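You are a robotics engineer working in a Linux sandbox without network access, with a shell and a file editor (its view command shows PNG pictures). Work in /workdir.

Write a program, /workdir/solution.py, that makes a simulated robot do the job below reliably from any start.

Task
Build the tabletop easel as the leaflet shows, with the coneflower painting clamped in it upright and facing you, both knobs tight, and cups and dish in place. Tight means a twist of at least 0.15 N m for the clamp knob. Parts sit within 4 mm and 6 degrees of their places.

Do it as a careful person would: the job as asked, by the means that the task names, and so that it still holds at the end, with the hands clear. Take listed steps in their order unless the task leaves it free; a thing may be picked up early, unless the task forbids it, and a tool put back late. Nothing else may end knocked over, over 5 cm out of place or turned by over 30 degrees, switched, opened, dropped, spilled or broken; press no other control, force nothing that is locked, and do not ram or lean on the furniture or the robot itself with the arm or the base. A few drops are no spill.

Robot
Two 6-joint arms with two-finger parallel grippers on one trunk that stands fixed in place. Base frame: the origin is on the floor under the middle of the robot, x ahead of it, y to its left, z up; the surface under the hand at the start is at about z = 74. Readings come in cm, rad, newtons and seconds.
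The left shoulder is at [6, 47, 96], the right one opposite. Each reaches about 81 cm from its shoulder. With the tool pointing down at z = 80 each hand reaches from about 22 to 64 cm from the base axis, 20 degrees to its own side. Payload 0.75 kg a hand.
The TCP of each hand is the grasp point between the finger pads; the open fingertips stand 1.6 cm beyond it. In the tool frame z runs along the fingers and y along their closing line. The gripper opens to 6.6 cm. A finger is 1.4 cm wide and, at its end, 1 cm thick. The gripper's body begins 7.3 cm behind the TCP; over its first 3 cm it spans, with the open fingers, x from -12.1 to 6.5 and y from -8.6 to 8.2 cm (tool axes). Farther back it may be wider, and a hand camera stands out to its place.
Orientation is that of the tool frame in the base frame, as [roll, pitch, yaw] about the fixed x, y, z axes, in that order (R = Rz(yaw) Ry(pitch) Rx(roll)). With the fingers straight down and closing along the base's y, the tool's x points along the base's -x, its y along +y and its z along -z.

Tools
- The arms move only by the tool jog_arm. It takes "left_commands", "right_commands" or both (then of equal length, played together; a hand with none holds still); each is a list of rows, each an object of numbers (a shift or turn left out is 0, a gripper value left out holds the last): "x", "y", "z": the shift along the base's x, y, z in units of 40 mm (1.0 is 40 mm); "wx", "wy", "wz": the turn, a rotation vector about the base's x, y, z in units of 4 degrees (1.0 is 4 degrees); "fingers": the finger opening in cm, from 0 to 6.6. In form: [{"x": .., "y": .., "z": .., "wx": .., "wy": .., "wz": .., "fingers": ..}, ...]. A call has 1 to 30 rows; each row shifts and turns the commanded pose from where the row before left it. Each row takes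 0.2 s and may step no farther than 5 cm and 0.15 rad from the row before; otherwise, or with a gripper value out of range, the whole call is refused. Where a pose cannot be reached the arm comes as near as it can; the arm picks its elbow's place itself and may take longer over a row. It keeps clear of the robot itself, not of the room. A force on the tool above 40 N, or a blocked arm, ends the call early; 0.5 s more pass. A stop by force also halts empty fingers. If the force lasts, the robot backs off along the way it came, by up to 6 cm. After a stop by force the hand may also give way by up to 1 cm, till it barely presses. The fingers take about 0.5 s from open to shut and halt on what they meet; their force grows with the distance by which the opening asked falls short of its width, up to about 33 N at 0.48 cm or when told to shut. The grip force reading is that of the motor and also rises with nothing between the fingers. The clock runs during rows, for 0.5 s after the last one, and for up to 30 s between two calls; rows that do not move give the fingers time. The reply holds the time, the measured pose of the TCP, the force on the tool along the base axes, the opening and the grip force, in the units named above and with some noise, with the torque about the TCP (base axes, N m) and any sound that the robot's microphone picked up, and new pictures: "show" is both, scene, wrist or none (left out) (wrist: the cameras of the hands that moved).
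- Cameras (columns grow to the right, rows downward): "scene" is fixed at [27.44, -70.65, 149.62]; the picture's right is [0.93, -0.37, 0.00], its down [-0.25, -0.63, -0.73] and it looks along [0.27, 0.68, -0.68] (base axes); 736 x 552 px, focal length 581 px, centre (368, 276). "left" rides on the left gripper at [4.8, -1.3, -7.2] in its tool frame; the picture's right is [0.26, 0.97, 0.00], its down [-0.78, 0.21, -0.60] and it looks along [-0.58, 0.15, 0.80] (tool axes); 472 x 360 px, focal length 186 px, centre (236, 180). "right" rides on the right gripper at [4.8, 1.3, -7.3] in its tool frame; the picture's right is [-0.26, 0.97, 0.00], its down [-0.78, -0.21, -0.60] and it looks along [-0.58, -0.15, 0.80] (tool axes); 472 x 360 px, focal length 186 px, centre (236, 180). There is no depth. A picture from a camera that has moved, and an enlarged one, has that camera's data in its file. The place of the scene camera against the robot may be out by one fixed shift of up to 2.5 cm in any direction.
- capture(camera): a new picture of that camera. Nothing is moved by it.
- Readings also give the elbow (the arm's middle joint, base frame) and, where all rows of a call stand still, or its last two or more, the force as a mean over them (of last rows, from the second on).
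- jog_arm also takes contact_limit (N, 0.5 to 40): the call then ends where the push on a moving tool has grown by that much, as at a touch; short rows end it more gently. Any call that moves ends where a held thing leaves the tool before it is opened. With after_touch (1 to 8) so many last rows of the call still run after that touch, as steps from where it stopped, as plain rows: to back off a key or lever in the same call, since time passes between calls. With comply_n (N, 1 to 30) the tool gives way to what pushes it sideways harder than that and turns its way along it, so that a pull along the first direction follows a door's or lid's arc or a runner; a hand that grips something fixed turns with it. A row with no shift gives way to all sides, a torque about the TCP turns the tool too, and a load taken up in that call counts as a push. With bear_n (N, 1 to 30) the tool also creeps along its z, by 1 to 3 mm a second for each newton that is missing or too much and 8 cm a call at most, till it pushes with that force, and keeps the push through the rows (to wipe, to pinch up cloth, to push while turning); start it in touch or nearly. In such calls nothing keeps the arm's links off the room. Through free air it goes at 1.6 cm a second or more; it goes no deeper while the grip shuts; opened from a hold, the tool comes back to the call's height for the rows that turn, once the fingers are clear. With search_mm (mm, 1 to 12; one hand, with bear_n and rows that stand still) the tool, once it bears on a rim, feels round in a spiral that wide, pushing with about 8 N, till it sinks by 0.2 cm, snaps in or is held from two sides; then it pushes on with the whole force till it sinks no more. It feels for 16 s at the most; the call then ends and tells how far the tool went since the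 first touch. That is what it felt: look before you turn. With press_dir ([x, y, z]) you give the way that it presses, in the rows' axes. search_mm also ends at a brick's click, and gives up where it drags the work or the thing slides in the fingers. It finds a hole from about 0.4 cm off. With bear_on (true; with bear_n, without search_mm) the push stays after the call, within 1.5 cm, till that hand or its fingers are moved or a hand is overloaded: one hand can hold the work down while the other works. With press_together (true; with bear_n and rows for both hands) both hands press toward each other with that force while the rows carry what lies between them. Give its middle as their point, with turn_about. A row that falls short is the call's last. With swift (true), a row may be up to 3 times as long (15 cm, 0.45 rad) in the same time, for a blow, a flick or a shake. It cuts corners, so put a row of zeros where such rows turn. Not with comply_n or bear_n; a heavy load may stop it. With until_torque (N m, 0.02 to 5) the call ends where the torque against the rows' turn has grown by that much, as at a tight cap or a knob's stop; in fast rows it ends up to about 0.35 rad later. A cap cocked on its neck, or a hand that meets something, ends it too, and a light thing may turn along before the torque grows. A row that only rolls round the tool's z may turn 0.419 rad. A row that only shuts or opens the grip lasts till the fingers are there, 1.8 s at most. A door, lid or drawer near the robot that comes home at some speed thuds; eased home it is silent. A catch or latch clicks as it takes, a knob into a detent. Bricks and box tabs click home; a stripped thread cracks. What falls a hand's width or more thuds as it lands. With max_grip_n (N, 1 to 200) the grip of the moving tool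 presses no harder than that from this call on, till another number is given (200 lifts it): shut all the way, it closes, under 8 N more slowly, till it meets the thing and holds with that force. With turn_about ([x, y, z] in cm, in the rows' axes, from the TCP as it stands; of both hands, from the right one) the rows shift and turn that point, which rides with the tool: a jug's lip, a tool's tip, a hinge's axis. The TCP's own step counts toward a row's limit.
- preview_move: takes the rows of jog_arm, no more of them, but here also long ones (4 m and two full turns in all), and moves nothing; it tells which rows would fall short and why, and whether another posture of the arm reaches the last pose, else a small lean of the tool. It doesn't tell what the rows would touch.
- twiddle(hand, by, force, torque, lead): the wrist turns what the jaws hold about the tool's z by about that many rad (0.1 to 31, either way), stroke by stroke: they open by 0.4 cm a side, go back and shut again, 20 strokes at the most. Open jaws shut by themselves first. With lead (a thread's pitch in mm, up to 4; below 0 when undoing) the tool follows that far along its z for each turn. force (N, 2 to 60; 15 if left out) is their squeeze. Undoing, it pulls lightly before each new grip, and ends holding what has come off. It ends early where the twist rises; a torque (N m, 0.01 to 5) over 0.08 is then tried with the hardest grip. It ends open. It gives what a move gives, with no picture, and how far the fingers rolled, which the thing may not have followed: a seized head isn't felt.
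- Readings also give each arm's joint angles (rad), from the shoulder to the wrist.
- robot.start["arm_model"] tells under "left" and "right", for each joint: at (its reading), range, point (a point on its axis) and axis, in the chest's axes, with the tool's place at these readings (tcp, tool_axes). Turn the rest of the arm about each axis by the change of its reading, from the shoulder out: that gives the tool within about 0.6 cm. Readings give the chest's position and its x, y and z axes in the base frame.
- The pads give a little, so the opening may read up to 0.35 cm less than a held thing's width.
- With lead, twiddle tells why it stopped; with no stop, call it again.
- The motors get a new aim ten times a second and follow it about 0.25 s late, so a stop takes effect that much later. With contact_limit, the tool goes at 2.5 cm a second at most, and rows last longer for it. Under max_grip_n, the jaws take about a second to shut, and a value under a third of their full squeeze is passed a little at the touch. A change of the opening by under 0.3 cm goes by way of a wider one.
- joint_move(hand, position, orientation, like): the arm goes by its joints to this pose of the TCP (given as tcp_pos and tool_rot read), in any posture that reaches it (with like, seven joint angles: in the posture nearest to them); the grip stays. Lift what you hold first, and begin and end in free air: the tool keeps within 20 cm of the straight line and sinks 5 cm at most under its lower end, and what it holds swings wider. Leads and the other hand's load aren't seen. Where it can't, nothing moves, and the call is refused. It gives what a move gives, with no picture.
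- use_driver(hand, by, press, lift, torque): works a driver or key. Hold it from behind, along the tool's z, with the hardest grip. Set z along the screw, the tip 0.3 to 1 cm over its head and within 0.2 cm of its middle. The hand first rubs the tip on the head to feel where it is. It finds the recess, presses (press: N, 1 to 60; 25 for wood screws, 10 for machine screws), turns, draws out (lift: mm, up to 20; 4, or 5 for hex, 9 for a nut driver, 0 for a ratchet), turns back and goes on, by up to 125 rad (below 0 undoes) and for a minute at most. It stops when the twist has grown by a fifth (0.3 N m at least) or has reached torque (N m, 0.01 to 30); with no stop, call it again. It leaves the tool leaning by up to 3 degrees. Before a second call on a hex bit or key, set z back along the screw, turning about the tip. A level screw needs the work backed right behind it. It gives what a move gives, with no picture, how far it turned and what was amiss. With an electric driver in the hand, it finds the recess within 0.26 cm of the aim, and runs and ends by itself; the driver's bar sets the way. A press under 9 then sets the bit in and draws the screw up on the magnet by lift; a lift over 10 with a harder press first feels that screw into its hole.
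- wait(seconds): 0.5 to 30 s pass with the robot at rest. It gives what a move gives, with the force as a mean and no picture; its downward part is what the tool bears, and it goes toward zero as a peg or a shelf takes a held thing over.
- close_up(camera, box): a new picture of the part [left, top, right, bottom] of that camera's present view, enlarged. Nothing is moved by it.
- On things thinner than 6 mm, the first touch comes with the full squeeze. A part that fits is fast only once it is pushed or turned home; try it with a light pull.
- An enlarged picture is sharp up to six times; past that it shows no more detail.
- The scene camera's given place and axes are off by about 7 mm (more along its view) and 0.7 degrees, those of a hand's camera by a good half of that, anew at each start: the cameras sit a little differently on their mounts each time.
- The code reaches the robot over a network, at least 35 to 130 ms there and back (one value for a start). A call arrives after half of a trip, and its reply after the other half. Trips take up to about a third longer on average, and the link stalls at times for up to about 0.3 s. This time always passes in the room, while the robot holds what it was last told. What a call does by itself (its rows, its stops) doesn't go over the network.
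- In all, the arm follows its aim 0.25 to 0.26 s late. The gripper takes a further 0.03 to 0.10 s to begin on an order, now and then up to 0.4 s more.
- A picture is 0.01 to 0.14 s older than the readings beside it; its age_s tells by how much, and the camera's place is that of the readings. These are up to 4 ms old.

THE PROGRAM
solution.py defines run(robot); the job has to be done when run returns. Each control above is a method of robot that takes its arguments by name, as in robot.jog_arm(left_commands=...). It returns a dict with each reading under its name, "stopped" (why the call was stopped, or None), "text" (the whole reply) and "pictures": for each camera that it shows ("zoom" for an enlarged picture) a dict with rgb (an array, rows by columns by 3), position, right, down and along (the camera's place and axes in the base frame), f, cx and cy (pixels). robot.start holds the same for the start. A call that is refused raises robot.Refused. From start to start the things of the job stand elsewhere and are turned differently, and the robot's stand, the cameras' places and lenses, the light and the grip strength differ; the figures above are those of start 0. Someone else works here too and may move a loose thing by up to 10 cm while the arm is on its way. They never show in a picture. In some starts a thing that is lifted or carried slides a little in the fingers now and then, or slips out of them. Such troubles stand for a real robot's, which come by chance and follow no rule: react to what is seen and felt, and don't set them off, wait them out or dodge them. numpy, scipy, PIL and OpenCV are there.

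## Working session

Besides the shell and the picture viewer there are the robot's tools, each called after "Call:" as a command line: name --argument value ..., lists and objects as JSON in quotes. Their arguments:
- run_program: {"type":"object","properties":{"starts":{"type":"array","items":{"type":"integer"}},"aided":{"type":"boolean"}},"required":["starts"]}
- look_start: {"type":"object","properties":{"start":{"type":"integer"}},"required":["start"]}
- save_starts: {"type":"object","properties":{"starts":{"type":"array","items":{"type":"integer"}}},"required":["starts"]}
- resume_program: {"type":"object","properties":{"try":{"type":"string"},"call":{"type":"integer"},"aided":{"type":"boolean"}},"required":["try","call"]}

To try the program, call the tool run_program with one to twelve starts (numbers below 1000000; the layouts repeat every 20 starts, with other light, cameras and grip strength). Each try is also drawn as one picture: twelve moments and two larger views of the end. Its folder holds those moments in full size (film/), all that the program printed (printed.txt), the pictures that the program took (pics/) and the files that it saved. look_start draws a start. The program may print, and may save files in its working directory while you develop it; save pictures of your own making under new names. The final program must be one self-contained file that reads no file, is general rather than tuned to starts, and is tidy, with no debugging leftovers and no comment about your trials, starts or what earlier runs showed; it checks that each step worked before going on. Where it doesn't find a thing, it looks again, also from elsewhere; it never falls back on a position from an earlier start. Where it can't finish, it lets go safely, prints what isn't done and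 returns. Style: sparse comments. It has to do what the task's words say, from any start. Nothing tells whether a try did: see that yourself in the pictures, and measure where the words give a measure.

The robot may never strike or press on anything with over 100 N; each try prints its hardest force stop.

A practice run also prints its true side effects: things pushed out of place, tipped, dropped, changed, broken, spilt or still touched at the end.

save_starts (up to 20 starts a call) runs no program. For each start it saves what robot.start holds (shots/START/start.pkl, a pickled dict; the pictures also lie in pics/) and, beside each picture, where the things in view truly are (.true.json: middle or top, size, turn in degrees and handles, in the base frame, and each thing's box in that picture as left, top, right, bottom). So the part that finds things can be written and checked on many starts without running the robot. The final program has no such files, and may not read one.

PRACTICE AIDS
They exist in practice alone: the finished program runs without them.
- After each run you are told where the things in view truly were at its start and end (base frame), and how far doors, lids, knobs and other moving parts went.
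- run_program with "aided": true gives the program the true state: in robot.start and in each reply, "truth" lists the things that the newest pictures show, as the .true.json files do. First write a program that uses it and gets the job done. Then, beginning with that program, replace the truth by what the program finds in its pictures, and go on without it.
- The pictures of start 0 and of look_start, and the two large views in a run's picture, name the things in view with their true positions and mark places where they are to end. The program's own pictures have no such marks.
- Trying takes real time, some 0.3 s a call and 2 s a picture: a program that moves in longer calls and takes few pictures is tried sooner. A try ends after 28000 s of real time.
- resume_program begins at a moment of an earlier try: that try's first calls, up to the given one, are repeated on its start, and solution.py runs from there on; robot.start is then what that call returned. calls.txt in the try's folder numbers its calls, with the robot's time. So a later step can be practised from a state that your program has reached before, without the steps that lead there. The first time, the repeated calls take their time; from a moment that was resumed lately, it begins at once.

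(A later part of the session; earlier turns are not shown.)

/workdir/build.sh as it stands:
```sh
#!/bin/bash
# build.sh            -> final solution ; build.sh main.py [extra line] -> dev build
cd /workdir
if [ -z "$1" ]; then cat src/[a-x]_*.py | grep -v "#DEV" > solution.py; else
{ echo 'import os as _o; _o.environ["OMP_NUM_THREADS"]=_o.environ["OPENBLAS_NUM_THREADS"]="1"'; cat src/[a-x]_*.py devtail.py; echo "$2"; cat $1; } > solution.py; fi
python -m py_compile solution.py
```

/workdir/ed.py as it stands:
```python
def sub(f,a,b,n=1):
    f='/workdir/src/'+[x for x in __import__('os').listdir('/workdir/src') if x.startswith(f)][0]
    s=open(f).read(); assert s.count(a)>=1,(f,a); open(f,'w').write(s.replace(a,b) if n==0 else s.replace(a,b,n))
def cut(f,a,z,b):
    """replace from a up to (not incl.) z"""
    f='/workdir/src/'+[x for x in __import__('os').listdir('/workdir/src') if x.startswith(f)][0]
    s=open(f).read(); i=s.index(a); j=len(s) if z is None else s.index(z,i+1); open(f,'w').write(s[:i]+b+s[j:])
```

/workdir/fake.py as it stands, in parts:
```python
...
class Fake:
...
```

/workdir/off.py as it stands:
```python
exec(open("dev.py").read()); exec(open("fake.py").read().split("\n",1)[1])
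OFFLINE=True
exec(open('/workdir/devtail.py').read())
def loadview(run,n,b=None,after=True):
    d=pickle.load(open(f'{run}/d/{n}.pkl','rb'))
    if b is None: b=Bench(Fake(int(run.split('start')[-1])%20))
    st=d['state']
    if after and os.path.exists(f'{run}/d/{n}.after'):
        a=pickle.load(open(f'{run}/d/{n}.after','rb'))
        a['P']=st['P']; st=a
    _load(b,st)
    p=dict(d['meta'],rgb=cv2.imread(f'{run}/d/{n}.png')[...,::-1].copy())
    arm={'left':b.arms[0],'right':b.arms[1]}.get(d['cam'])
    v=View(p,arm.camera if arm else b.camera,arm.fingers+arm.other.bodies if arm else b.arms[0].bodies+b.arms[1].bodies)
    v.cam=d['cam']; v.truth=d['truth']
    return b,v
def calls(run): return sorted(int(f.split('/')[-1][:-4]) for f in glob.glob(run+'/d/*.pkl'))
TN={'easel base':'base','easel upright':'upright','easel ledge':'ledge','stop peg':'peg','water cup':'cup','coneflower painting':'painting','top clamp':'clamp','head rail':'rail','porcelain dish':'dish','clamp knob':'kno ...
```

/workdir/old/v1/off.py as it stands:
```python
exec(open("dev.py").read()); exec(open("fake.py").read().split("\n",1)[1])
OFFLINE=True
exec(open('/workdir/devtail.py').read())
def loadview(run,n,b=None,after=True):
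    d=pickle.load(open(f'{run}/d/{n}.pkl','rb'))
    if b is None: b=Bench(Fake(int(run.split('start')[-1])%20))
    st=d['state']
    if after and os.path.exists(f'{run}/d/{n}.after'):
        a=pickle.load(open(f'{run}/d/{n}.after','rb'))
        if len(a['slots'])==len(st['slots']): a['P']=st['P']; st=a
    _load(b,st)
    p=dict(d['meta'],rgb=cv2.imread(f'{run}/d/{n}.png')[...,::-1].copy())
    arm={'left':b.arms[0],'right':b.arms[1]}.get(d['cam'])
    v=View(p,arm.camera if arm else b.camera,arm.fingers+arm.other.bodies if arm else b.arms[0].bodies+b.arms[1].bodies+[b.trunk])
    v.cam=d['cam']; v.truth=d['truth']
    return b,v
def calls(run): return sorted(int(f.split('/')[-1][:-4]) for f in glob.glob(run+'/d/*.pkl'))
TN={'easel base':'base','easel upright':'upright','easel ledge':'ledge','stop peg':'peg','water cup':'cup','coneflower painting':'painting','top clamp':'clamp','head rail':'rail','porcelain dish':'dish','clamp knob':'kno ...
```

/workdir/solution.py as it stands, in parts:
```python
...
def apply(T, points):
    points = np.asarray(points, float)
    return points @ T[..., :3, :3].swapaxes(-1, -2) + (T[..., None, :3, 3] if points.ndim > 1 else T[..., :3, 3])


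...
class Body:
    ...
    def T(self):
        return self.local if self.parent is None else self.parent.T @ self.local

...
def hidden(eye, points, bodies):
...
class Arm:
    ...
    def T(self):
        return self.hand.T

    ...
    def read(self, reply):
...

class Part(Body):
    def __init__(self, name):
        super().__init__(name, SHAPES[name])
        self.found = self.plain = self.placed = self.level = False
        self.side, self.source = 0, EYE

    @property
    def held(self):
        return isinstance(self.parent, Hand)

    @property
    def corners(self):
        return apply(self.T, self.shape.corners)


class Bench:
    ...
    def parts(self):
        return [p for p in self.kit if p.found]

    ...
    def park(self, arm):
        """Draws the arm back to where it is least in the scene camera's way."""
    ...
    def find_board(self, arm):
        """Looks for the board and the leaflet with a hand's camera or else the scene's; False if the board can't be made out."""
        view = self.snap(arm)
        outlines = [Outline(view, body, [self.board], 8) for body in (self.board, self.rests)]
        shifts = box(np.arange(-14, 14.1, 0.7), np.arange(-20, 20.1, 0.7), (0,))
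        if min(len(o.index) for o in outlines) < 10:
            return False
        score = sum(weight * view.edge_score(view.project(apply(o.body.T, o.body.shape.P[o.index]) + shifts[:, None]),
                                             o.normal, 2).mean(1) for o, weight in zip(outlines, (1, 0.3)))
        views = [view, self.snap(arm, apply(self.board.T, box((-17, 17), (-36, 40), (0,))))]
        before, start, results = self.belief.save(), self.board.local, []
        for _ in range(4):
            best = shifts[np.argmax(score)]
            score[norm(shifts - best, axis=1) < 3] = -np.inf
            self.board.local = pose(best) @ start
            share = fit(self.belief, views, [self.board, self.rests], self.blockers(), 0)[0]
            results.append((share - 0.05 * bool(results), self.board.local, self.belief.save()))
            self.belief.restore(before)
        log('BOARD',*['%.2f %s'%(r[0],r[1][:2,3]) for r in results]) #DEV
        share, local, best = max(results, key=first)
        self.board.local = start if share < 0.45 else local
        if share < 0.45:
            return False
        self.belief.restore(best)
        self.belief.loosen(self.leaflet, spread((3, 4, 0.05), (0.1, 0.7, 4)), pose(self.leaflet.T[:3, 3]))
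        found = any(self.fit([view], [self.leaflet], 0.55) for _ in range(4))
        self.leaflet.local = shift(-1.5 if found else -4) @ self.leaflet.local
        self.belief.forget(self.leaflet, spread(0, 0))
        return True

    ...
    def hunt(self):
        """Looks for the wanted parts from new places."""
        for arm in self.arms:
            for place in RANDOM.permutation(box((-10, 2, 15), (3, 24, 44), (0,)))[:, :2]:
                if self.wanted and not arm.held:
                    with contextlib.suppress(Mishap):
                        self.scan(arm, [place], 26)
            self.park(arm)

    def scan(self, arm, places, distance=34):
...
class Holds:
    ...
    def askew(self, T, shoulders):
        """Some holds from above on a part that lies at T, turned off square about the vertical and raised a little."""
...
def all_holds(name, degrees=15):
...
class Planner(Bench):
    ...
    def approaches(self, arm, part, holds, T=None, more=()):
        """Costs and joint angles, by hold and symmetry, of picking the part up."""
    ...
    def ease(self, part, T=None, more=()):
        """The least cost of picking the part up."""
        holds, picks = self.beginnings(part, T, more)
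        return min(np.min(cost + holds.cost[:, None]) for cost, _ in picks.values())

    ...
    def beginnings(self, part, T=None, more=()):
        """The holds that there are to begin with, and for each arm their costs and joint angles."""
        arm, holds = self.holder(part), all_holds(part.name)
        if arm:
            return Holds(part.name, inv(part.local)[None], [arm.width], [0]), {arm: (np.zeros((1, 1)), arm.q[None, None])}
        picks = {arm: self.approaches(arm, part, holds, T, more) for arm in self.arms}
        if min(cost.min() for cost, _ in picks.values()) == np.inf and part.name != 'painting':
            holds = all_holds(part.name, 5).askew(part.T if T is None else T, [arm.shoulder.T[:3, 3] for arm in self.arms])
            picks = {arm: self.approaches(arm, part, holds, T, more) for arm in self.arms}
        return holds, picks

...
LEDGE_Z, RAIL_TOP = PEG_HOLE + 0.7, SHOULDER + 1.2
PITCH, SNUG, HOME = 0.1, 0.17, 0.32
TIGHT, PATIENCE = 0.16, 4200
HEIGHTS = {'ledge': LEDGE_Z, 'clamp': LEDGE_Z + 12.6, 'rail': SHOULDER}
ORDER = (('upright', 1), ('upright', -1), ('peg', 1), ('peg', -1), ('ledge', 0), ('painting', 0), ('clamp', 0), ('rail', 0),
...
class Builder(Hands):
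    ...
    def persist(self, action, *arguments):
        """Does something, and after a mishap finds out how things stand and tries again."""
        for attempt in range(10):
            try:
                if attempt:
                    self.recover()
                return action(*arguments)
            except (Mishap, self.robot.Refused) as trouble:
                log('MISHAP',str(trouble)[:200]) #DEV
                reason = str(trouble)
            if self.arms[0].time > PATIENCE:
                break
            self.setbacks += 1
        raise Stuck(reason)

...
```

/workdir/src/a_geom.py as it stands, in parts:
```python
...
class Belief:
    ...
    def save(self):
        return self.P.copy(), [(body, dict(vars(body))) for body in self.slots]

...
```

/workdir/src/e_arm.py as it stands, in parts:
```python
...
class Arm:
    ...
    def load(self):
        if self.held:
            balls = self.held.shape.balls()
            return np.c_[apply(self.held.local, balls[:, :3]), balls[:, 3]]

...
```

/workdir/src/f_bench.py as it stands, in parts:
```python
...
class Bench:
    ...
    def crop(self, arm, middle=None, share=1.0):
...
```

```bash
cd /workdir; cat > t22.py <<'E'
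exec(open('ed.py').read())
sub('f',"""        if min(len(o.index) for o in outlines) < 10:
            return False
""","""        covered = hidden(view.camera.T[:3, 3], apply(self.board.T, self.board.shape.P[::20]), view.screens).mean()
        if covered > 0.4 or min(len(o.index) for o in outlines) < 10:
            return False
""")
sub('g',"""            holds = all_holds(part.name, 5).askew(part.T if T is None else T, [arm.shoulder.T[:3, 3] for arm in self.arms])
            picks = {arm: self.approaches(arm, part, holds, T, more) for arm in self.arms}
""","""            others = all_holds(part.name, 5).askew(part.T if T is None else T, [arm.shoulder.T[:3, 3] for arm in self.arms])
            if len(others.cost):
                return others, {arm: self.approaches(arm, part, others, T, more) for arm in self.arms}
""")
sub('h',"TIGHT, PATIENCE = 0.16, 4200\n","")
sub('h',"PITCH, SNUG, HOME = 0.1, 0.17, 0.32","PITCH, SNUG, HOME, TIGHT = 0.1, 0.17, 0.32, 0.16")
sub('f',"class Part(Body):","PATIENCE = 3700\n\n\nclass Part(Body):")
sub('f',"                if self.wanted and not arm.held:","                if self.wanted and not arm.held and arm.time < PATIENCE:")
sub('h',"""            except (Mishap, self.robot.Refused) as trouble:
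                log('MISHAP'""","""            except (Mishap, self.robot.Refused, ValueError, IndexError) as trouble:
                log('MISHAP'""")
sub('h',"""            except (Mishap, self.robot.Refused) as trouble:
                print(""","""            except (Mishap, self.robot.Refused, ValueError, IndexError) as trouble:
                print(""")
sub('f',"""            with contextlib.suppress(Mishap):
                for arm in self.arms:
                    self.park(arm)
                if eye:""","""            with contextlib.suppress(Mishap, self.robot.Refused):
                for arm in self.arms:
                    self.park(arm)
                if eye:""")
E
python t22.py; (timeout 200 python mock.py 035_start1039 > /tmp/mock.txt 2>&1 &) ; cat > t49.py <<'E'
exec(open('off.py').read())
run='runs/035_start1038'
b=Builder(Fake(18)); loadview(run,95,b)
log=lambda *a: None
for p in b.parts[3:]: print(p.name,p.T[2,:3],p.centre,b.ease(p))
E
timeout 100 python t49.py 2>&1 | tail -14 | cut -c1-150; ./build.sh; grep -c . solution.py; grep -n "DEV\|log(\|checkpoint\|open(\|truth" solution.py; python - <<'E'
import ast,builtins,re
s=open('/workdir/solution.py').read(); t=ast.parse(s)
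defs=set(dir(builtins)); used=set()
for n in ast.walk(t):
    if isinstance(n,(ast.FunctionDef,ast.ClassDef)): defs.add(n.name)
    elif isinstance(n,ast.Name): (used if isinstance(n.ctx,ast.Load) else defs).add(n.id)
    elif isinstance(n,ast.arg): defs.add(n.arg)
    elif isinstance(n,ast.alias): defs.add((n.asname or n.name).split('.')[0])
    elif isinstance(n,ast.ExceptHandler) and n.name: defs.add(n.name)
print('undefined',used-defs)
print('unused',[d for d in defs-set(dir(builtins)) if len(re.findall(r'\b'+d+r'\b',s))<2])
print('longest',max(map(len,s.split('\n'))))
E
grep -n "#" solution.py | cut -c1-170; head -14 solution.py
```

```text
painting [-1.   -0.08  0.01] [51.1  53.25 74.87] inf
clamp [-0.38 -0.01  0.92] [ 40.53 -22.2   75.92] inf
ledge [-0.  0.  1.] [ 33.24 -16.17  76.16] 1.9049017216006248
rail [-0.   -0.01  1.  ] [ 50.83 -19.52  75.67] 2.6236773210568036
dish [-0.09 -0.08  0.99] [65.58 -6.78 75.7 ] 3.365889276423563
cup [0.09 0.05 0.99] [60.63 36.29 76.68] 0.9863416237740436
cup [0. 0. 1.] [66.02 11.44 75.78] 1.5946373632899935
knob [-0. -0.  1.] [56.83  7.72 75.88] 2.144560637758036
knob [ 0. -0.  1.] [55.15 -5.   75.88] 2.3262523000270194
peg [-0. -0.  1.] [ 62.28 -15.74  76.85] 1.4000445649121505
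peg [-0. -0.  1.] [59.67 22.63 76.82] 1.0253478290517566
2488
713:    r, g, b = np.log(cv2.GaussianBlur(view.rgb, (0, 0), 0.7) + 6).transpose(2, 0, 1)
undefined set()
unused []
longest 145
29:# ---------------------------------------------------------------- geometry
293:# ---------------------------------------------------------------- what is known how well
363:# ---------------------------------------------------------------- the kit and the gripper
364:# Each part has x towards the easel's back, y to its left and z up, as it sits in the finished easel.
461:# ---------------------------------------------------------------- fitting shapes to pictures
673:# ---------------------------------------------------------------- finding the parts
675:# Logarithms of red to green, blue to green and brightness against the board's, then their spreads.
685:# Where the painting is yellow or green, in squares of 1 cm.
686:FLOWER = np.array([[square == '#' for square in row] for row in (
688:    '.....######.....',
689:    '....########....',
690:    '...##########...',
691:    '...########.....',
692:    '...#######......',
693:    '...##.###.......',
694:    '...#..#.#...##..',
695:    '......#...###...',
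696:    '.......#.#......',
880:# ---------------------------------------------------------------- the arms
1178:            # The controller passes over small changes of aim; a brief roll makes it take up the last one.
1202:# ---------------------------------------------------------------- the bench and looking at it
1532:# ---------------------------------------------------------------- ways to hold the parts
1536:# For each grip: the point between the pads, the line that they close along, and the width.
1552:# Stages of raising an edge of the painting that juts out only a little above the ground: the painting's tilt, the fingers'
1553:# slant, how far the lower fingertip is led past the edge, along the painting and level, and the fingers' opening.
1554:# The finger just catches the edge and pinches it; only once the painting stands steeply can it slip farther under.
1700:# ---------------------------------------------------------------- planning a part's way
2025:# ---------------------------------------------------------------- picking, handing over and putting in
2438:# ---------------------------------------------------------------- the easel
"""Builds the tabletop easel. Lengths are in cm, poses are 4 x 4 matrices in a world tied to the board."""
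import contextlib
import functools
import heapq
import itertools

import cv2
import numpy as np
from numpy.linalg import inv, norm
from scipy.sparse.csgraph import dijkstra
from scipy.spatial import ConvexHull
from scipy.spatial.transform import Rotation

X, Y, Z = np.eye(3)
```

```bash
cd /workdir; rm -rf runs/034_*/d runs/034_*/pics; for s in 1028 1029 1030 1031 1032 1037 1039; do rm -rf runs/035_start$s/d runs/035_start$s/pics; done; cp -r src bak/src_036; cp solution.py bak/final_036.py; for i in $(seq 40); do pgrep -f mock.py >/dev/null || break; sleep 3; done; tail -4 /tmp/mock.txt | cut -c1-200
```

```text
553 1480|     trace peg [0.  0.  1.7] 80 0.90 [0.  0.  1.7]
553 1480|    REVIEW peg [ 0.  0. -0.  0.  0.  0.]
peg True
cpu 137.736083984375 sim 1494.2000000001506
```

Call:
run_program --starts '[1060,1062,1064,1066,1068,1071,1073,1075,1077,1079]'

```text
start 1060: the program ran to its end; ended at 2536 s after 1423 calls; force stops 0; side effects: none; picture: runs/036_start1060/film.png
truly, at the start (base frame, cm): easel base middle [44.9, -6.0, 78.3], turned -90.0 degrees; easel upright middle [48.7, 13.9, 76.6], turned -90.0 degrees; stop peg middle [55.1, -36.0, 76.8], turned 53.0 degrees; water cup middle [62.4, 38.9, 75.8], turned 91.0 degrees; easel upright middle [48.7, 8.9, 76.6], turned -90.0 degrees; stop peg middle [66.4, -11.6, 75.8], turned -93.0 degrees; water cup middle [68.1, 14.9, 76.5], turned 41.0 degrees; easel ledge middle [37.5, -29.5, 76.2], turned -90.0 degrees; coneflower painting middle [44.5, 26.7, 76.7], turned -90.0 degrees; top clamp middle [45.7, -33.0, 76.6], turned -81.0 degrees; head rail middle [73.9, -31.7, 74.6], turned 51.0 degrees; porcelain dish middle [59.1, -23.1, 76.0], turned 12.0 degrees; clamp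 knob middle [59.4, -9.2, 75.9], turned -13.0 degrees; clamp knob middle [60.2, -30.7, 75.9], turned 39.0 degrees; easel board middle [50.5, -6.0, 75.6], turned -90.0 degrees
truly, at the end (base frame, cm): easel base middle [45.7, -6.2, 78.3], turned -92.0 degrees; easel upright middle [50.3, -11.8, 89.8], turned -92.0 degrees; water cup middle [39.1, -13.3, 78.2], turned 85.0 degrees; easel upright middle [50.6, -0.9, 89.8], turned -92.0 degrees; water cup middle [39.6, 1.1, 78.2], turned -54.0 degrees; easel ledge middle [48.5, -6.3, 85.8], turned -92.0 degrees; coneflower painting middle [49.7, -6.4, 91.6], turned -92.0 degrees; top clamp middle [51.8, -6.4, 97.2], turned -92.0 degrees; head rail middle [52.9, -6.4, 101.0], turned 88.0 degrees; porcelain dish middle [39.3, -5.9, 77.3], turned -92.0 degrees; clamp knob middle [53.3, -1.0, 102.3], turned 137.0 degrees; clamp knob middle [53.0, -11.9, 102.3], turned -160.0 degrees
All parts were put in, but these do not look right: upright

start 1062: the program ran to its end; ended at 2499 s after 1471 calls; force stops 0; side effects: none; picture: runs/036_start1062/film.png
truly, at the start (base frame, cm): easel base middle [44.3, -6.0, 78.3], turned -90.0 degrees; easel upright middle [48.3, 13.9, 76.6], turned -90.0 degrees; stop peg middle [44.1, 17.4, 76.8], turned 106.0 degrees; water cup middle [65.3, 37.2, 76.5], turned 95.0 degrees; easel upright middle [48.3, 8.9, 76.6], turned -90.0 degrees; stop peg middle [56.5, 5.0, 76.8], turned 65.0 degrees; water cup middle [53.9, 25.2, 76.9], turned 175.0 degrees; easel ledge middle [36.8, -29.5, 76.2], turned -90.0 degrees; coneflower painting middle [44.2, 26.7, 76.7], turned -90.0 degrees; top clamp middle [46.9, -29.5, 76.7], turned -90.0 degrees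; head rail middle [57.3, -22.6, 75.7], turned -26.0 degrees; porcelain dish middle [71.4, -27.2, 74.9], turned 150.0 degrees; clamp knob middle [69.5, -18.5, 74.8], turned -179.0 degrees; clamp knob middle [63.9, 5.3, 75.9], turned 13.0 degrees; easel board middle [50.0, -6.0, 75.6], turned -90.0 degrees
truly, at the end (base frame, cm): easel base middle [44.8, -6.3, 78.3], turned -91.0 degrees; easel upright middle [49.6, -11.8, 89.8], turned -91.0 degrees; stop peg middle [47.9, -0.8, 83.9], turned 81.0 degrees; water cup middle [38.4, -13.4, 78.2], turned 8.0 degrees; easel upright middle [49.8, -0.9, 89.8], turned -91.0 degrees; stop peg middle [47.7, -11.8, 83.9], turned 81.0 degrees; water cup middle [38.6, 1.0, 78.2], turned 157.0 degrees; easel ledge middle [47.7, -6.3, 85.8], turned -91.0 degrees; coneflower painting middle [49.0, -6.0, 91.6], turned -91.0 degrees; top clamp middle [51.0, -6.4, 97.2], turned -91.0 degrees; head rail middle [52.1, -6.4, 100.9], turned -91.0 degrees; porcelain dish middle [38.5, -6.1, 77.3], turned 89.0 degrees; clamp knob middle [52.3, -11.9, 102.3], turned 47.0 degrees; clamp knob middle [52.4, -0.9, 102.3], turned 49.0 degrees
The easel is built.

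start 1064: the program ran to its end; ended at 2229 s after 1206 calls; force stops 0; side effects: none; picture: runs/036_start1064/film.png
truly, at the start (base frame, cm): easel base middle [39.9, -1.0, 78.3], turned -90.0 degrees; easel upright middle [43.7, 18.9, 76.6], turned -90.0 degrees; stop peg middle [55.5, -18.0, 76.8], turned 50.0 degrees; water cup middle [54.1, 47.0, 75.8], turned -142.0 degrees; easel upright middle [43.7, 13.9, 76.6], turned -90.0 degrees; stop peg middle [33.8, -15.6, 76.8], turned -151.0 degrees; water cup middle [63.7, 17.0, 76.4], turned -10.0 degrees; easel ledge middle [31.9, -29.7, 76.2], turned 68.0 degrees; coneflower painting middle [39.5, 31.7, 76.7], turned -90.0 degrees; top clamp middle [42.5, -24.5, 76.7], turned -90.0 degrees; head rail middle [58.4, -34.0, 75.7], turned -160.0 degrees; porcelain dish middle [52.1, -24.3, 76.0], turned 45.0 degrees; clamp knob middle [61.5, 24.0, 75.9], turned 163.0 degrees; clamp knob middle [65.4, -17.6, 74.8], turned 25.0 degrees; easel board middle [45.5, -1.0, 75.6], turned -90.0 degrees; tabletop easel leaflet middle [79.9, 31.3, 87.3], turned -91.0 degrees
truly, at the end (base frame, cm): easel base middle [40.1, -1.0, 78.3], turned -90.0 degrees; easel upright middle [45.0, -6.4, 89.8], turned -90.0 degrees; water cup middle [33.8, -8.3, 78.2], turned 104.0 degrees; easel upright middle [44.9, 4.5, 89.8], turned -90.0 degrees; stop peg middle [43.0, 4.5, 83.9], turned -84.0 degrees; water cup middle [33.7, 6.2, 78.3], turned 33.0 degrees; easel ledge middle [43.0, -0.9, 85.8], turned -90.0 degrees; coneflower painting middle [44.3, -1.0, 91.6], turned -90.0 degrees; top clamp middle [46.3, -0.9, 97.2], turned -90.0 degrees; head rail middle [47.4, -1.0, 100.9], turned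 90.0 degrees; porcelain dish middle [33.8, -0.9, 77.3], turned 90.0 degrees; clamp knob middle [47.6, 4.5, 102.3], turned 147.0 degrees; clamp knob middle [47.7, -6.4, 102.3], turned 17.0 degrees
The easel is built.

start 1066: the program ran to its end; ended at 2323 s after 1375 calls; force stops 0; side effects: none; picture: runs/036_start1066/film.png
truly, at the start (base frame, cm): easel base middle [39.9, 9.0, 78.3], turned -90.0 degrees; easel upright middle [43.7, 28.9, 76.6], turned -90.0 degrees; stop peg middle [53.1, 5.9, 76.8], turned -71.0 degrees; water cup middle [49.3, 43.8, 76.9], turned -92.0 degrees; easel upright middle [43.7, 23.9, 76.6], turned -90.0 degrees; stop peg middle [59.7, -20.7, 76.8], turned 62.0 degrees; water cup middle [63.8, 26.9, 76.4], turned -53.0 degrees; easel ledge middle [31.9, -14.0, 76.2], turned 89.0 degrees; coneflower painting middle [39.5, 41.7, 76.7], turned -90.0 degrees; top clamp middle [40.1, -21.2, 76.5], turned -80.0 degrees; head rail middle [52.4, -13.7, 75.7], turned 24.0 degrees; porcelain dish middle [58.2, -1.2, 76.0], turned -158.0 degrees; clamp knob middle [61.1, 20.4, 75.9], turned -36.0 degrees; clamp knob middle [66.9, 9.0, 74.8], turned -90.0 degrees; easel board middle [45.5, 9.0, 75.6], turned -90.0 degrees
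truly, at the end (base frame, cm): easel base middle [41.0, 9.2, 78.3], turned -96.0 degrees; easel upright middle [45.2, 3.3, 89.8], turned -96.0 degrees; stop peg middle [43.4, 3.4, 83.9], turned -69.0 degrees; water cup middle [34.0, 2.6, 78.2], turned 141.0 degrees; easel upright middle [46.3, 14.2, 89.8], turned -96.0 degrees; stop peg middle [44.4, 14.4, 83.9], turned -88.0 degrees; water cup middle [35.4, 16.9, 78.2], turned -7.0 degrees; easel ledge middle [43.9, 8.9, 85.8], turned -96.0 degrees; coneflower painting middle [45.1, 8.7, 91.6], turned -96.0 degrees; top clamp middle [47.1, 8.6, 97.2], turned -96.0 degrees; head rail middle [48.2, 8.5, 101.0], turned 84.0 degrees; porcelain dish middle [34.7, 9.7, 77.3], turned 84.0 degrees; clamp knob middle [47.9, 3.0, 102.3], turned -143.0 degrees; clamp knob middle [49.0, 13.9, 102.3], turned 74.0 degrees
The easel is built.

start 1068: the program ran to its end; ended at 2346 s after 1276 calls; force stops 1, the hardest at 48 N; side effects: none; picture: runs/036_start1068/film.png
truly, at the start (base frame, cm): easel base middle [39.9, -1.0, 78.3], turned -90.0 degrees; easel upright middle [43.7, 18.9, 76.6], turned -90.0 degrees; stop peg middle [43.6, -14.2, 76.8], turned 72.0 degrees; water cup middle [59.2, 42.2, 76.5], turned 174.0 degrees; easel upright middle [43.7, 13.9, 76.6], turned -90.0 degrees; stop peg middle [61.9, 13.5, 76.8], turned -48.0 degrees; water cup middle [34.4, 39.1, 76.9], turned 29.0 degrees; easel ledge middle [34.3, -31.2, 76.2], turned -80.0 degrees; coneflower painting middle [47.9, 43.0, 75.1], turned 72.0 degrees; top clamp middle [51.8, -32.5, 75.9], turned 74.0 degrees; head rail middle [72.0, -23.5, 74.6], turned -146.0 degrees; porcelain dish middle [35.4,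 -16.9, 76.0], turned 49.0 degrees; clamp knob middle [54.7, -2.4, 75.9], turned 160.0 degrees; clamp knob middle [63.5, -4.7, 74.8], turned 117.0 degrees; easel board middle [45.5, -1.0, 75.6], turned -90.0 degrees
truly, at the end (base frame, cm): easel base middle [40.0, -1.2, 78.3], turned -91.0 degrees; easel upright middle [44.8, -6.7, 89.8], turned -91.0 degrees; stop peg middle [42.9, -6.7, 83.9], turned -118.0 degrees; water cup middle [33.6, -8.3, 78.2], turned 67.0 degrees; easel upright middle [44.9, 4.3, 89.8], turned -91.0 degrees; stop peg middle [43.0, 4.3, 83.9], turned 116.0 degrees; water cup middle [33.8, 6.0, 78.2], turned -84.0 degrees; easel ledge middle [42.9, -1.2, 85.8], turned -91.0 degrees; coneflower painting middle [44.2, -1.4, 91.6], turned -90.0 degrees; top clamp middle [46.2, -1.2, 97.2], turned -91.0 degrees; head rail middle [47.4, -1.2, 100.9], turned -91.0 degrees; porcelain dish middle [33.8, -1.0, 77.3], turned 89.0 degrees; clamp knob middle [47.5, -6.7, 102.3], turned 13.0 degrees; clamp knob middle [47.6, 4.2, 102.3], turned 100.0 degrees
The easel is built.

start 1071: the program ran to its end; ended at 2208 s after 1235 calls; force stops 0; side effects: none; picture: runs/036_start1071/film.png
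truly, at the start (base frame, cm): easel base middle [37.9, -3.3, 78.3], turned -176.0 degrees; easel upright middle [43.7, 18.9, 76.6], turned -90.0 degrees; stop peg middle [51.3, 28.5, 76.8], turned 150.0 degrees; water cup middle [61.7, 40.4, 76.9], turned 85.0 degrees; easel upright middle [43.7, 13.9, 76.6], turned -90.0 degrees; stop peg middle [62.8, -28.7, 75.7], turned -45.0 degrees; water cup middle [60.6, 34.3, 76.9], turned -11.0 degrees; easel ledge middle [32.4, -24.5, 76.2], turned -90.0 degrees; coneflower painting middle [39.5, 31.7, 76.7], turned -90.0 degrees; top clamp middle [40.5, -32.8, 76.6], turned -92.0 degrees; head rail middle [49.5, -24.5, 75.7], turned -90.0 degrees; porcelain dish middle [57.1, -10.1, 76.0], turned 109.0 degrees; clamp knob middle [63.5, 8.4, 74.8], turned -24.0 degrees; clamp knob middle [57.7, 0.2, 75.9], turned 179.0 degrees; easel board middle [45.5, -1.0, 75.6], turned -90.0 degrees; tabletop easel leaflet middle [80.1, 27.9, 87.3], turned -90.0 degrees
truly, at the end (base frame, cm): easel base middle [40.4, -1.3, 78.3], turned -90.0 degrees; easel upright middle [45.2, -6.8, 89.8], turned -91.0 degrees; stop peg middle [43.3, 4.2, 83.9], turned 88.0 degrees; water cup middle [34.0, -8.6, 78.2], turned 4.0 degrees; easel upright middle [45.2, 4.1, 89.8], turned -90.0 degrees; stop peg middle [43.3, -6.8, 83.9], turned 92.0 degrees; water cup middle [34.1, 5.8, 78.2], turned -8.0 degrees; easel ledge middle [43.2, -1.4, 85.8], turned -90.0 degrees; coneflower painting middle [44.5, -1.1, 91.6], turned -90.0 degrees; top clamp middle [46.6, -1.3, 97.2], turned -90.0 degrees; head rail middle [47.6, -1.4, 101.0], turned 89.0 degrees; porcelain dish middle [34.0, -1.2, 77.3], turned 89.0 degrees; clamp knob middle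 [47.9, -6.8, 102.3], turned -115.0 degrees; clamp knob middle [47.9, 4.1, 102.3], turned -78.0 degrees
All parts were put in, but these do not look right: peg, painting

start 1073: the program ran to its end; ended at 2589 s after 1494 calls; force stops 0; side effects: none; picture: runs/036_start1073/film.png
truly, at the start (base frame, cm): easel base middle [44.9, -6.0, 78.3], turned -90.0 degrees; easel upright middle [48.7, 13.9, 76.6], turned -90.0 degrees; stop peg middle [56.7, 27.0, 76.8], turned -102.0 degrees; water cup middle [60.5, 41.8, 75.8], turned -54.0 degrees; easel upright middle [48.7, 8.9, 76.6], turned -90.0 degrees; stop peg middle [32.9, 2.0, 75.7], turned 86.0 degrees; water cup middle [49.0, 38.3, 75.8], turned -6.0 degrees; easel ledge middle [34.1, -26.7, 76.2], turned 92.0 degrees; coneflower painting middle [44.5, 26.7, 76.7], turned -90.0 degrees; top clamp middle [45.4, -36.4, 76.6], turned -76.0 degrees; head rail middle [54.5, -29.5, 75.7], turned -90.0 degrees; porcelain dish middle [63.4, -34.7, 76.0], turned -128.0 degrees; clamp knob middle [64.3, 30.5, 75.9], turned 7.0 degrees; clamp knob middle [68.8, 15.9, 75.2], turned 89.0 degrees; easel board middle [50.5, -6.0, 75.6], turned -90.0 degrees
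truly, at the end (base frame, cm): easel base middle [45.1, -6.0, 78.3], turned -90.0 degrees; easel upright middle [50.0, -11.5, 89.8], turned -90.0 degrees; stop peg middle [48.0, -11.5, 83.9], turned 93.0 degrees; water cup middle [38.8, -13.3, 78.2], turned -154.0 degrees; easel upright middle [50.0, -0.5, 89.8], turned -90.0 degrees; stop peg middle [48.1, -0.5, 83.9], turned -89.0 degrees; water cup middle [38.8, 1.1, 78.2], turned 21.0 degrees; easel ledge middle [48.0, -6.0, 85.8], turned -90.0 degrees; coneflower painting middle [49.3, -6.0, 91.6], turned -90.0 degrees; top clamp middle [51.3, -6.0, 97.2], turned -90.0 degrees; head rail middle [52.3, -6.0, 101.0], turned 90.0 degrees; porcelain dish middle [38.8, -5.9, 77.3], turned -90.0 degrees; clamp knob middle [52.7, -11.5, 102.3], turned 146.0 degrees; clamp knob middle [52.7, -0.6, 102.3], turned -50.0 degrees
The easel is built.

start 1075: the program ran to its end; ended at 2411 s after 1296 calls; force stops 0; side effects: none; picture: runs/036_start1075/film.png
truly, at the start (base frame, cm): easel base middle [43.5, -5.9, 78.3], turned -91.0 degrees; easel upright middle [47.8, 13.9, 76.6], turned -91.0 degrees; stop peg middle [70.2, -22.2, 75.7], turned 75.0 degrees; water cup middle [65.6, 13.4, 76.9], turned 177.0 degrees; easel upright middle [47.7, 8.9, 76.6], turned -91.0 degrees; stop peg middle [68.8, -27.8, 75.7], turned 78.0 degrees; water cup middle [54.6, 22.8, 76.9], turned 105.0 degrees; easel ledge middle [35.8, -33.7, 76.2], turned 60.0 degrees; coneflower painting middle [43.9, 26.8, 76.7], turned -91.0 degrees; top clamp middle [45.7, -29.4, 76.7], turned -91.0 degrees; head rail middle [52.7, -29.6, 75.7], turned -91.0 degrees; porcelain dish middle [61.4, -26.4,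 76.0], turned 106.0 degrees; clamp knob middle [64.7, -12.3, 75.9], turned 23.0 degrees; clamp knob middle [72.1, -17.8, 74.8], turned -14.0 degrees; easel board middle [49.2, -6.0, 75.6], turned -91.0 degrees
truly, at the end (base frame, cm): easel base middle [43.8, -5.9, 78.3], turned -91.0 degrees; easel upright middle [48.6, -11.4, 89.8], turned -91.0 degrees; stop peg middle [46.9, -0.4, 83.9], turned -93.0 degrees; water cup middle [37.6, 1.4, 78.2], turned 91.0 degrees; easel upright middle [48.7, -0.5, 89.8], turned -91.0 degrees; stop peg middle [46.7, -11.4, 83.9], turned -93.0 degrees; water cup middle [37.4, -13.0, 78.2], turned 105.0 degrees; easel ledge middle [46.7, -5.9, 85.8], turned -91.0 degrees; coneflower painting middle [47.9, -5.7, 91.6], turned -91.0 degrees; top clamp middle [50.0, -6.0, 97.2], turned -91.0 degrees; head rail middle [51.1, -6.0, 101.0], turned -91.0 degrees; porcelain dish middle [37.5, -5.7, 77.3], turned 89.0 degrees; clamp knob middle [51.4, -0.5, 102.3], turned -92.0 degrees; clamp knob middle [51.3, -11.4, 102.3], turned -128.0 degrees
The easel is built.

start 1077: the program ran to its end; ended at 2169 s after 1339 calls; force stops 0; side effects: none; picture: runs/036_start1077/film.png
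truly, at the start (base frame, cm): easel base middle [38.9, 4.3, 78.3], turned -90.0 degrees; easel upright middle [42.6, 24.2, 76.6], turned -90.0 degrees; stop peg middle [59.6, -18.2, 76.8], turned 120.0 degrees; water cup middle [58.7, 39.7, 76.9], turned 84.0 degrees; easel upright middle [42.6, 19.2, 76.6], turned -90.0 degrees; stop peg middle [40.1, 31.1, 76.8], turned 158.0 degrees; water cup middle [60.1, 25.7, 76.9], turned 175.0 degrees; easel ledge middle [31.6, -19.3, 76.2], turned -90.0 degrees; coneflower painting middle [43.8, 47.1, 75.2], turned -41.0 degrees; top clamp middle [41.7, -19.2, 76.7], turned -90.0 degrees; head rail middle [51.4, -20.4, 75.7], turned -119.0 degrees; porcelain dish middle [64.8, -4.1, 75.5], turned -143.0 degrees; clamp knob middle [65.5, 32.8, 74.8], turned 176.0 degrees; clamp knob middle [54.2, -6.7, 75.9], turned 112.0 degrees; easel board middle [44.5, 4.3, 75.6], turned -90.0 degrees
truly, at the end (base frame, cm): easel base middle [39.2, 4.4, 78.3], turned -89.0 degrees; easel upright middle [44.1, -1.0, 89.8], turned -89.0 degrees; stop peg middle [42.2, -1.1, 83.9], turned 119.0 degrees; water cup middle [33.0, -3.0, 78.2], turned 33.0 degrees; easel upright middle [44.0, 9.9, 89.8], turned -89.0 degrees; stop peg middle [42.1, 9.9, 83.9], turned -115.0 degrees; water cup middle [32.8, 11.4, 78.2], turned 150.0 degrees; easel ledge middle [42.1, 4.4, 85.8], turned -89.0 degrees; coneflower painting middle [43.4, 4.7, 91.6], turned -90.0 degrees; top clamp middle [45.4, 4.4, 97.2], turned -89.0 degrees; head rail middle [46.5, 4.4, 101.0], turned 90.0 degrees; porcelain dish middle [32.9, 4.4, 77.3], turned -89.0 degrees; clamp knob middle [46.8, -1.0, 102.3], turned 100.0 degrees; clamp knob middle [46.7, 9.9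, 102.3], turned 90.0 degrees
The easel is built.

start 1079: the program ran to its end; ended at 2273 s after 1406 calls; force stops 0; side effects: none; picture: runs/036_start1079/film.png
truly, at the start (base frame, cm): easel base middle [39.8, 9.0, 78.3], turned -90.0 degrees; easel upright middle [43.7, 28.9, 76.6], turned -90.0 degrees; stop peg middle [62.4, -11.2, 75.7], turned 174.0 degrees; water cup middle [53.3, 14.5, 76.9], turned 84.0 degrees; easel upright middle [43.7, 23.9, 76.6], turned -90.0 degrees; stop peg middle [46.3, 33.9, 76.8], turned 69.0 degrees; water cup middle [64.0, 22.8, 76.3], turned 124.0 degrees; easel ledge middle [33.7, -15.0, 76.2], turned 112.0 degrees; coneflower painting middle [47.8, 55.8, 74.8], turned 3.0 degrees; top clamp middle [42.5, -14.5, 76.7], turned -90.0 degrees; head rail middle [49.5, -14.5, 75.7], turned -90.0 degrees; porcelain dish middle [65.9, -17.1, 75.5], turned -158.0 degrees; clamp knob middle [60.6, -4.8, 75.9], turned 78.0 degrees; clamp knob middle [66.3, -6.7, 74.8], turned -156.0 degrees; easel board middle [45.5, 9.0, 75.6], turned -90.0 degrees
truly, at the end (base frame, cm): easel base middle [40.0, 9.5, 78.3], turned -90.0 degrees; easel upright middle [44.8, 4.0, 89.8], turned -90.0 degrees; stop peg middle [42.9, 3.9, 83.9], turned -83.0 degrees; water cup middle [33.6, 2.3, 78.2], turned -51.0 degrees; easel upright middle [44.8, 14.9, 89.8], turned -90.0 degrees; stop peg middle [42.9, 14.9, 83.9], turned 98.0 degrees; water cup middle [33.7, 16.6, 78.2], turned -170.0 degrees; easel ledge middle [42.8, 9.4, 85.8], turned -90.0 degrees; coneflower painting middle [44.2, 9.2, 91.6], turned -90.0 degrees; top clamp middle [46.2, 9.4, 97.2], turned -90.0 degrees; head rail middle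 [47.3, 9.4, 100.9], turned 90.0 degrees; porcelain dish middle [33.5, 9.5, 77.3], turned -90.0 degrees; clamp knob middle [47.5, 14.9, 102.3], turned 63.0 degrees; clamp knob middle [47.5, 4.0, 102.3], turned 158.0 degrees
All parts were put in, but these do not look right: upright
```

```bash
cd /workdir; cmp solution.py runs/036_start1060/solution.py && echo same; cat > t50.py <<'E'
import numpy as np
# true end positions from the run's reply: base(x,y,yaw), then name:(x,y,z[,yaw])
R={1060:((45.7,-6.2,-92),dict(u=[(50.3,-11.8,89.8),(50.6,-.9,89.8)],c=[(39.1,-13.3,78.2),(39.6,1.1,78.2)],l=[(48.5,-6.3,85.8)],p=[(49.7,-6.4,91.6)],cl=[(51.8,-6.4,97.2)],r=[(52.9,-6.4,101)],d=[(39.3,-5.9,77.3)],k=[(53.3,-1,102.3),(53,-11.9,102.3)],g=[])),
1062:((44.8,-6.3,-91),dict(u=[(49.6,-11.8,89.8),(49.8,-.9,89.8)],g=[(47.9,-.8,83.9),(47.7,-11.8,83.9)],c=[(38.4,-13.4,78.2),(38.6,1,78.2)],l=[(47.7,-6.3,85.8)],p=[(49,-6,91.6)],cl=[(51,-6.4,97.2)],r=[(52.1,-6.4,100.9)],d=[(38.5,-6.1,77.3)],k=[(52.3,-11.9,102.3),(52.4,-.9,102.3)])),
1064:((40.1,-1,-90),dict(u=[(45,-6.4,89.8),(44.9,4.5,89.8)],g=[(43,4.5,83.9)],c=[(33.8,-8.3,78.2),(33.7,6.2,78.3)],l=[(43,-.9,85.8)],p=[(44.3,-1,91.6)],cl=[(46.3,-.9,97.2)],r=[(47.4,-1,100.9)],d=[(33.8,-.9,77.3)],k=[(47.6,4.5,102.3),(47.7,-6.4,102.3)])),
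1066:((41,9.2,-96),dict(u=[(45.2,3.3,89.8),(46.3,14.2,89.8)],g=[(43.4,3.4,83.9),(44.4,14.4,83.9)],c=[(34,2.6,78.2),(35.4,16.9,78.2)],l=[(43.9,8.9,85.8)],p=[(45.1,8.7,91.6)],cl=[(47.1,8.6,97.2)],r=[(48.2,8.5,101)],d=[(34.7,9.7,77.3)],k=[(47.9,3,102.3),(49,13.9,102.3)])),
1068:((40,-1.2,-91),dict(u=[(44.8,-6.7,89.8),(44.9,4.3,89.8)],g=[(42.9,-6.7,83.9),(43,4.3,83.9)],c=[(33.6,-8.3,78.2),(33.8,6,78.2)],l=[(42.9,-1.2,85.8)],p=[(44.2,-1.4,91.6)],cl=[(46.2,-1.2,97.2)],r=[(47.4,-1.2,100.9)],d=[(33.8,-1,77.3)],k=[(47.5,-6.7,102.3),(47.6,4.2,102.3)])),
1071:((40.4,-1.3,-90.4),dict(u=[(45.2,-6.8,89.8),(45.2,4.1,89.8)],g=[(43.3,4.2,83.9),(43.3,-6.8,83.9)],c=[(34,-8.6,78.2),(34.1,5.8,78.2)],l=[(43.2,-1.4,85.8)],p=[(44.5,-1.1,91.6)],cl=[(46.6,-1.3,97.2)],r=[(47.6,-1.4,101)],d=[(34,-1.2,77.3)],k=[(47.9,-6.8,102.3),(47.9,4.1,102.3)])),
1073:((45.1,-6,-90),dict(u=[(50,-11.5,89.8),(50,-.5,89.8)],g=[(48,-11.5,83.9),(48.1,-.5,83.9)],c=[(38.8,-13.3,78.2),(38.8,1.1,78.2)],l=[(48,-6,85.8)],p=[(49.3,-6,91.6)],cl=[(51.3,-6,97.2)],r=[(52.3,-6,101)],d=[(38.8,-5.9,77.3)],k=[(52.7,-11.5,102.3),(52.7,-.6,102.3)])),
1075:((43.8,-5.9,-91),dict(u=[(48.6,-11.4,89.8),(48.7,-.5,89.8)],g=[(46.9,-.4,83.9),(46.7,-11.4,83.9)],c=[(37.6,1.4,78.2),(37.4,-13,78.2)],l=[(46.7,-5.9,85.8)],p=[(47.9,-5.7,91.6)],cl=[(50,-6,97.2)],r=[(51.1,-6,101)],d=[(37.5,-5.7,77.3)],k=[(51.4,-.5,102.3),(51.3,-11.4,102.3)])),
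1077:((39.2,4.4,-89),dict(u=[(44.1,-1,89.8),(44,9.9,89.8)],g=[(42.2,-1.1,83.9),(42.1,9.9,83.9)],c=[(33,-3,78.2),(32.8,11.4,78.2)],l=[(42.1,4.4,85.8)],p=[(43.4,4.7,91.6)],cl=[(45.4,4.4,97.2)],r=[(46.5,4.4,101)],d=[(32.9,4.4,77.3)],k=[(46.8,-1,102.3),(46.7,9.9,102.3)])),
1079:((40,9.5,-90),dict(u=[(44.8,4,89.8),(44.8,14.9,89.8)],g=[(42.9,3.9,83.9),(42.9,14.9,83.9)],c=[(33.6,2.3,78.2),(33.7,16.6,78.2)],l=[(42.8,9.4,85.8)],p=[(44.2,9.2,91.6)],cl=[(46.2,9.4,97.2)],r=[(47.3,9.4,100.9)],d=[(33.5,9.5,77.3)],k=[(47.5,14.9,102.3),(47.5,4,102.3)]))}
L={}
for s,((x,y,a),d) in R.items():
    t=np.radians(a+90); M=np.array([[np.cos(t),np.sin(t)],[-np.sin(t),np.cos(t)]])
    for k,ps in d.items():
        for p in ps:
            q=M@(np.array(p[:2])-(x,y)); L.setdefault(k,[]).append((s,q[0],q[1],p[2]))
half=dict(u=5.5,g=5.5,k=5.5,c=7.21)
for k,v in L.items():
    v=np.array(v); off=np.c_[v[:,1]-np.median(v[:,1]),np.abs(v[:,2])-half.get(k,0),v[:,3]-np.median(v[:,3])]
    n=np.linalg.norm(off,axis=1); print(k,len(v),'x %.2f z %.1f'%(np.median(v[:,1]),np.median(v[:,3])),'worst %.2f cm at %d'%(n.max(),v[n.argmax(),0]))
E
python t50.py; for s in 1060 1062 1064 1066 1068 1071 1073 1075 1077 1079; do echo $s $(grep -ci "left the tool" runs/036_start$s/calls.txt) $(grep -ci "thud\|crack" runs/036_start$s/calls.txt); done; ls runs/036_start1060 runs/036_start1060/film; tail -3 runs/036_start1060/calls.txt | cut -c1-200; python -c "
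from PIL import Image; print(Image.open('/workdir/runs/036_start1060/film.png').size)"
```

```text
same
u 20 x 4.81 z 89.8 worst 0.14 cm at 1064
c 20 x -6.33 z 78.2 worst 0.16 cm at 1071
l 10 x 2.90 z 85.8 worst 0.14 cm at 1079
p 10 x 4.20 z 91.6 worst 0.37 cm at 1062
cl 10 x 6.20 z 97.2 worst 0.11 cm at 1068
r 10 x 7.30 z 101.0 worst 0.19 cm at 1068
d 10 x -6.30 z 77.3 worst 0.20 cm at 1079
k 20 x 7.50 z 102.3 worst 0.16 cm at 1068
g 17 x 2.94 z 83.9 worst 0.11 cm at 1079
1060 0 0
1062 0 0
1064 0 0
1066 0 0
1068 0 0
1071 0 0
1073 0 0
1075 0 0
1077 0 0
1079 0 0
runs/036_start1060:
calls.txt
film
film.png
pics
printed.txt
solution.py

runs/036_start1060/film:
00_0s.png
01_83s.png
02_139s.png
03_248s.png
04_390s.png
05_619s.png
06_850s.png
07_1168s.png
08_1443s.png
09_1781s.png
10_2087s.png
11_2536s.png
1421 2529.5 s close_up
1422 2529.6 s close_up
1423 2536.1 s jog_arm
(1280, 1000)
```

View /workdir/runs/036_start1060/film.png

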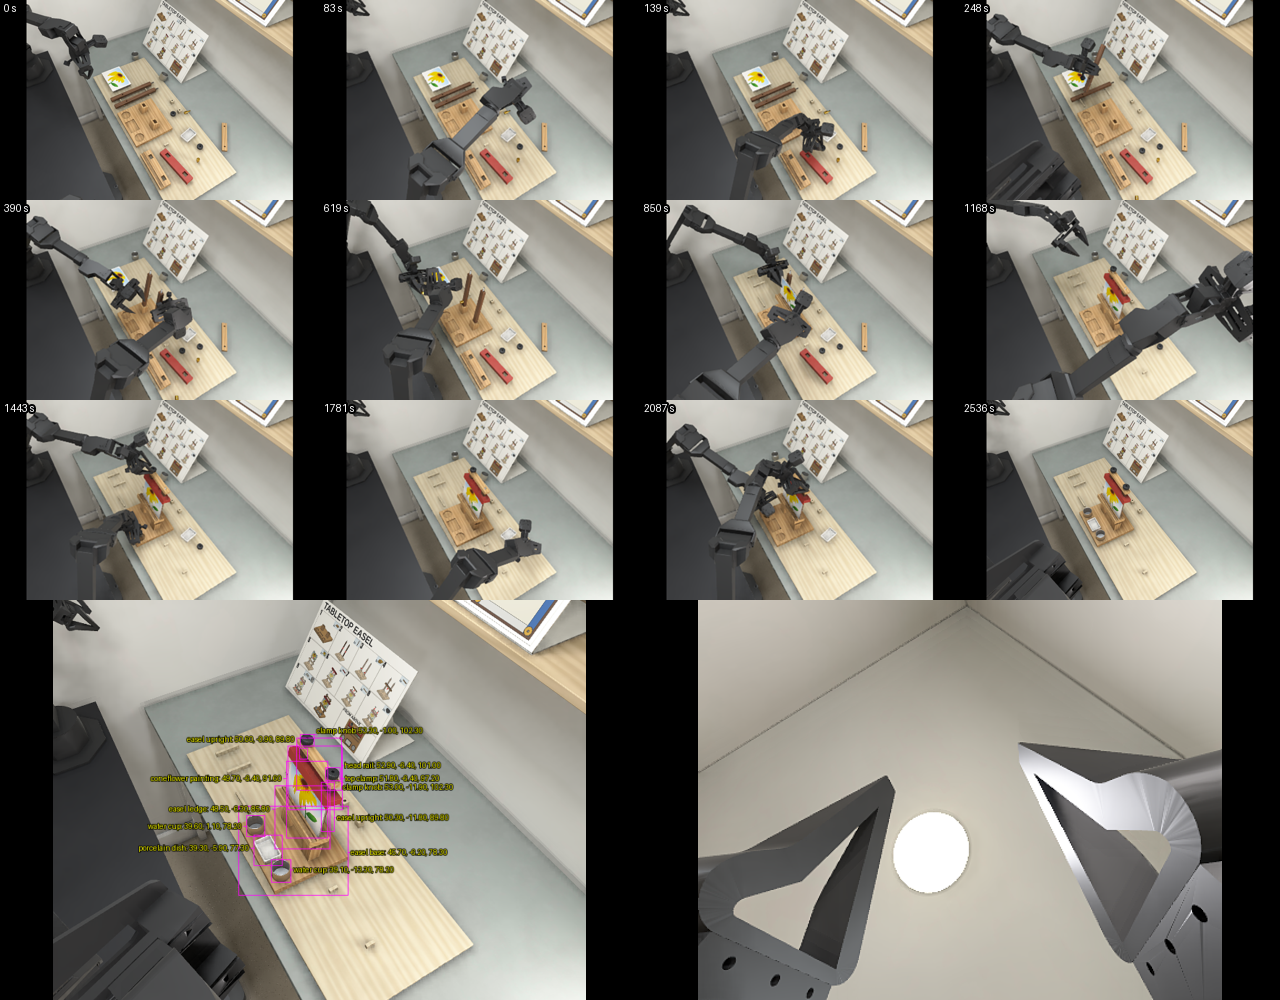

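```bash
cd /workdir; ls runs/036_start1060/pics | wc -l; ls runs/036_start1060/pics | grep png | tail -40 | tr '\n' ' '; echo; ls runs/036_start1064/pics | grep png | tail -12 | tr '\n' ' '; cat > t51.py <<'E'
import glob,json,numpy as np,cv2
from PIL import Image,ImageDraw
B={1060:(45.7,-6.2),1062:(44.8,-6.3),1064:(40.1,-1),1066:(41,9.2),1068:(40,-1.2),1071:(40.4,-1.3),1073:(45.1,-6),1075:(43.8,-5.9),1077:(39.2,4.4),1079:(40,9.5)}
W=Image.new('RGB',(5*290,2*330))
for i,(s,(x,y)) in enumerate(B.items()):
    im=Image.open(sorted(glob.glob(f'runs/036_start{s}/film/*.png'))[-1]).convert('RGB')
    j=json.load(open(sorted(glob.glob(f'runs/036_start{s}/pics/*scene*.json'))[0]))
    d=np.array((x+1,y,87))-j['position']; z=d@j['along']; k=im.size[0]/736
    u,v=(368+j['f']*d@j['right']/z)*k,(276+j['f']*d@j['down']/z)*k; r=j['f']*20/z*k
    c=im.crop((int(u-r),int(v-r*330/290),int(u+r),int(v+r*330/290))).resize((290,330),Image.LANCZOS); ImageDraw.Draw(c).text((4,4),str(s),fill='blue')
    W.paste(c,(i%5*290,i//5*330))
W.save('v/end036.png')
E
python t51.py
```

```text
1118
749_zoom.png 750_zoom.png 751_zoom.png 752_left.png 753_zoom.png 754_zoom.png 761_zoom.png 762_zoom.png 763_zoom.png 764_left.png 765_zoom.png 766_zoom.png 769_zoom.png 770_zoom.png 771_zoom.png 772_left.png 773_zoom.png 774_zoom.png 781_zoom.png 782_zoom.png 783_zoom.png 784_left.png 785_zoom.png 786_zoom.png 791_zoom.png 792_zoom.png 793_zoom.png 794_left.png 805_zoom.png 806_zoom.png 840_zoom.png 841_zoom.png 873_zoom.png 874_zoom.png 908_zoom.png 909_zoom.png 943_zoom.png 944_zoom.png 985_zoom.png 986_zoom.png 
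905_zoom.png 906_zoom.png 915_zoom.png 916_zoom.png 938_zoom.png 939_zoom.png 957_zoom.png 958_zoom.png 977_zoom.png 978_zoom.png 995_zoom.png 996_zoom.png 
```

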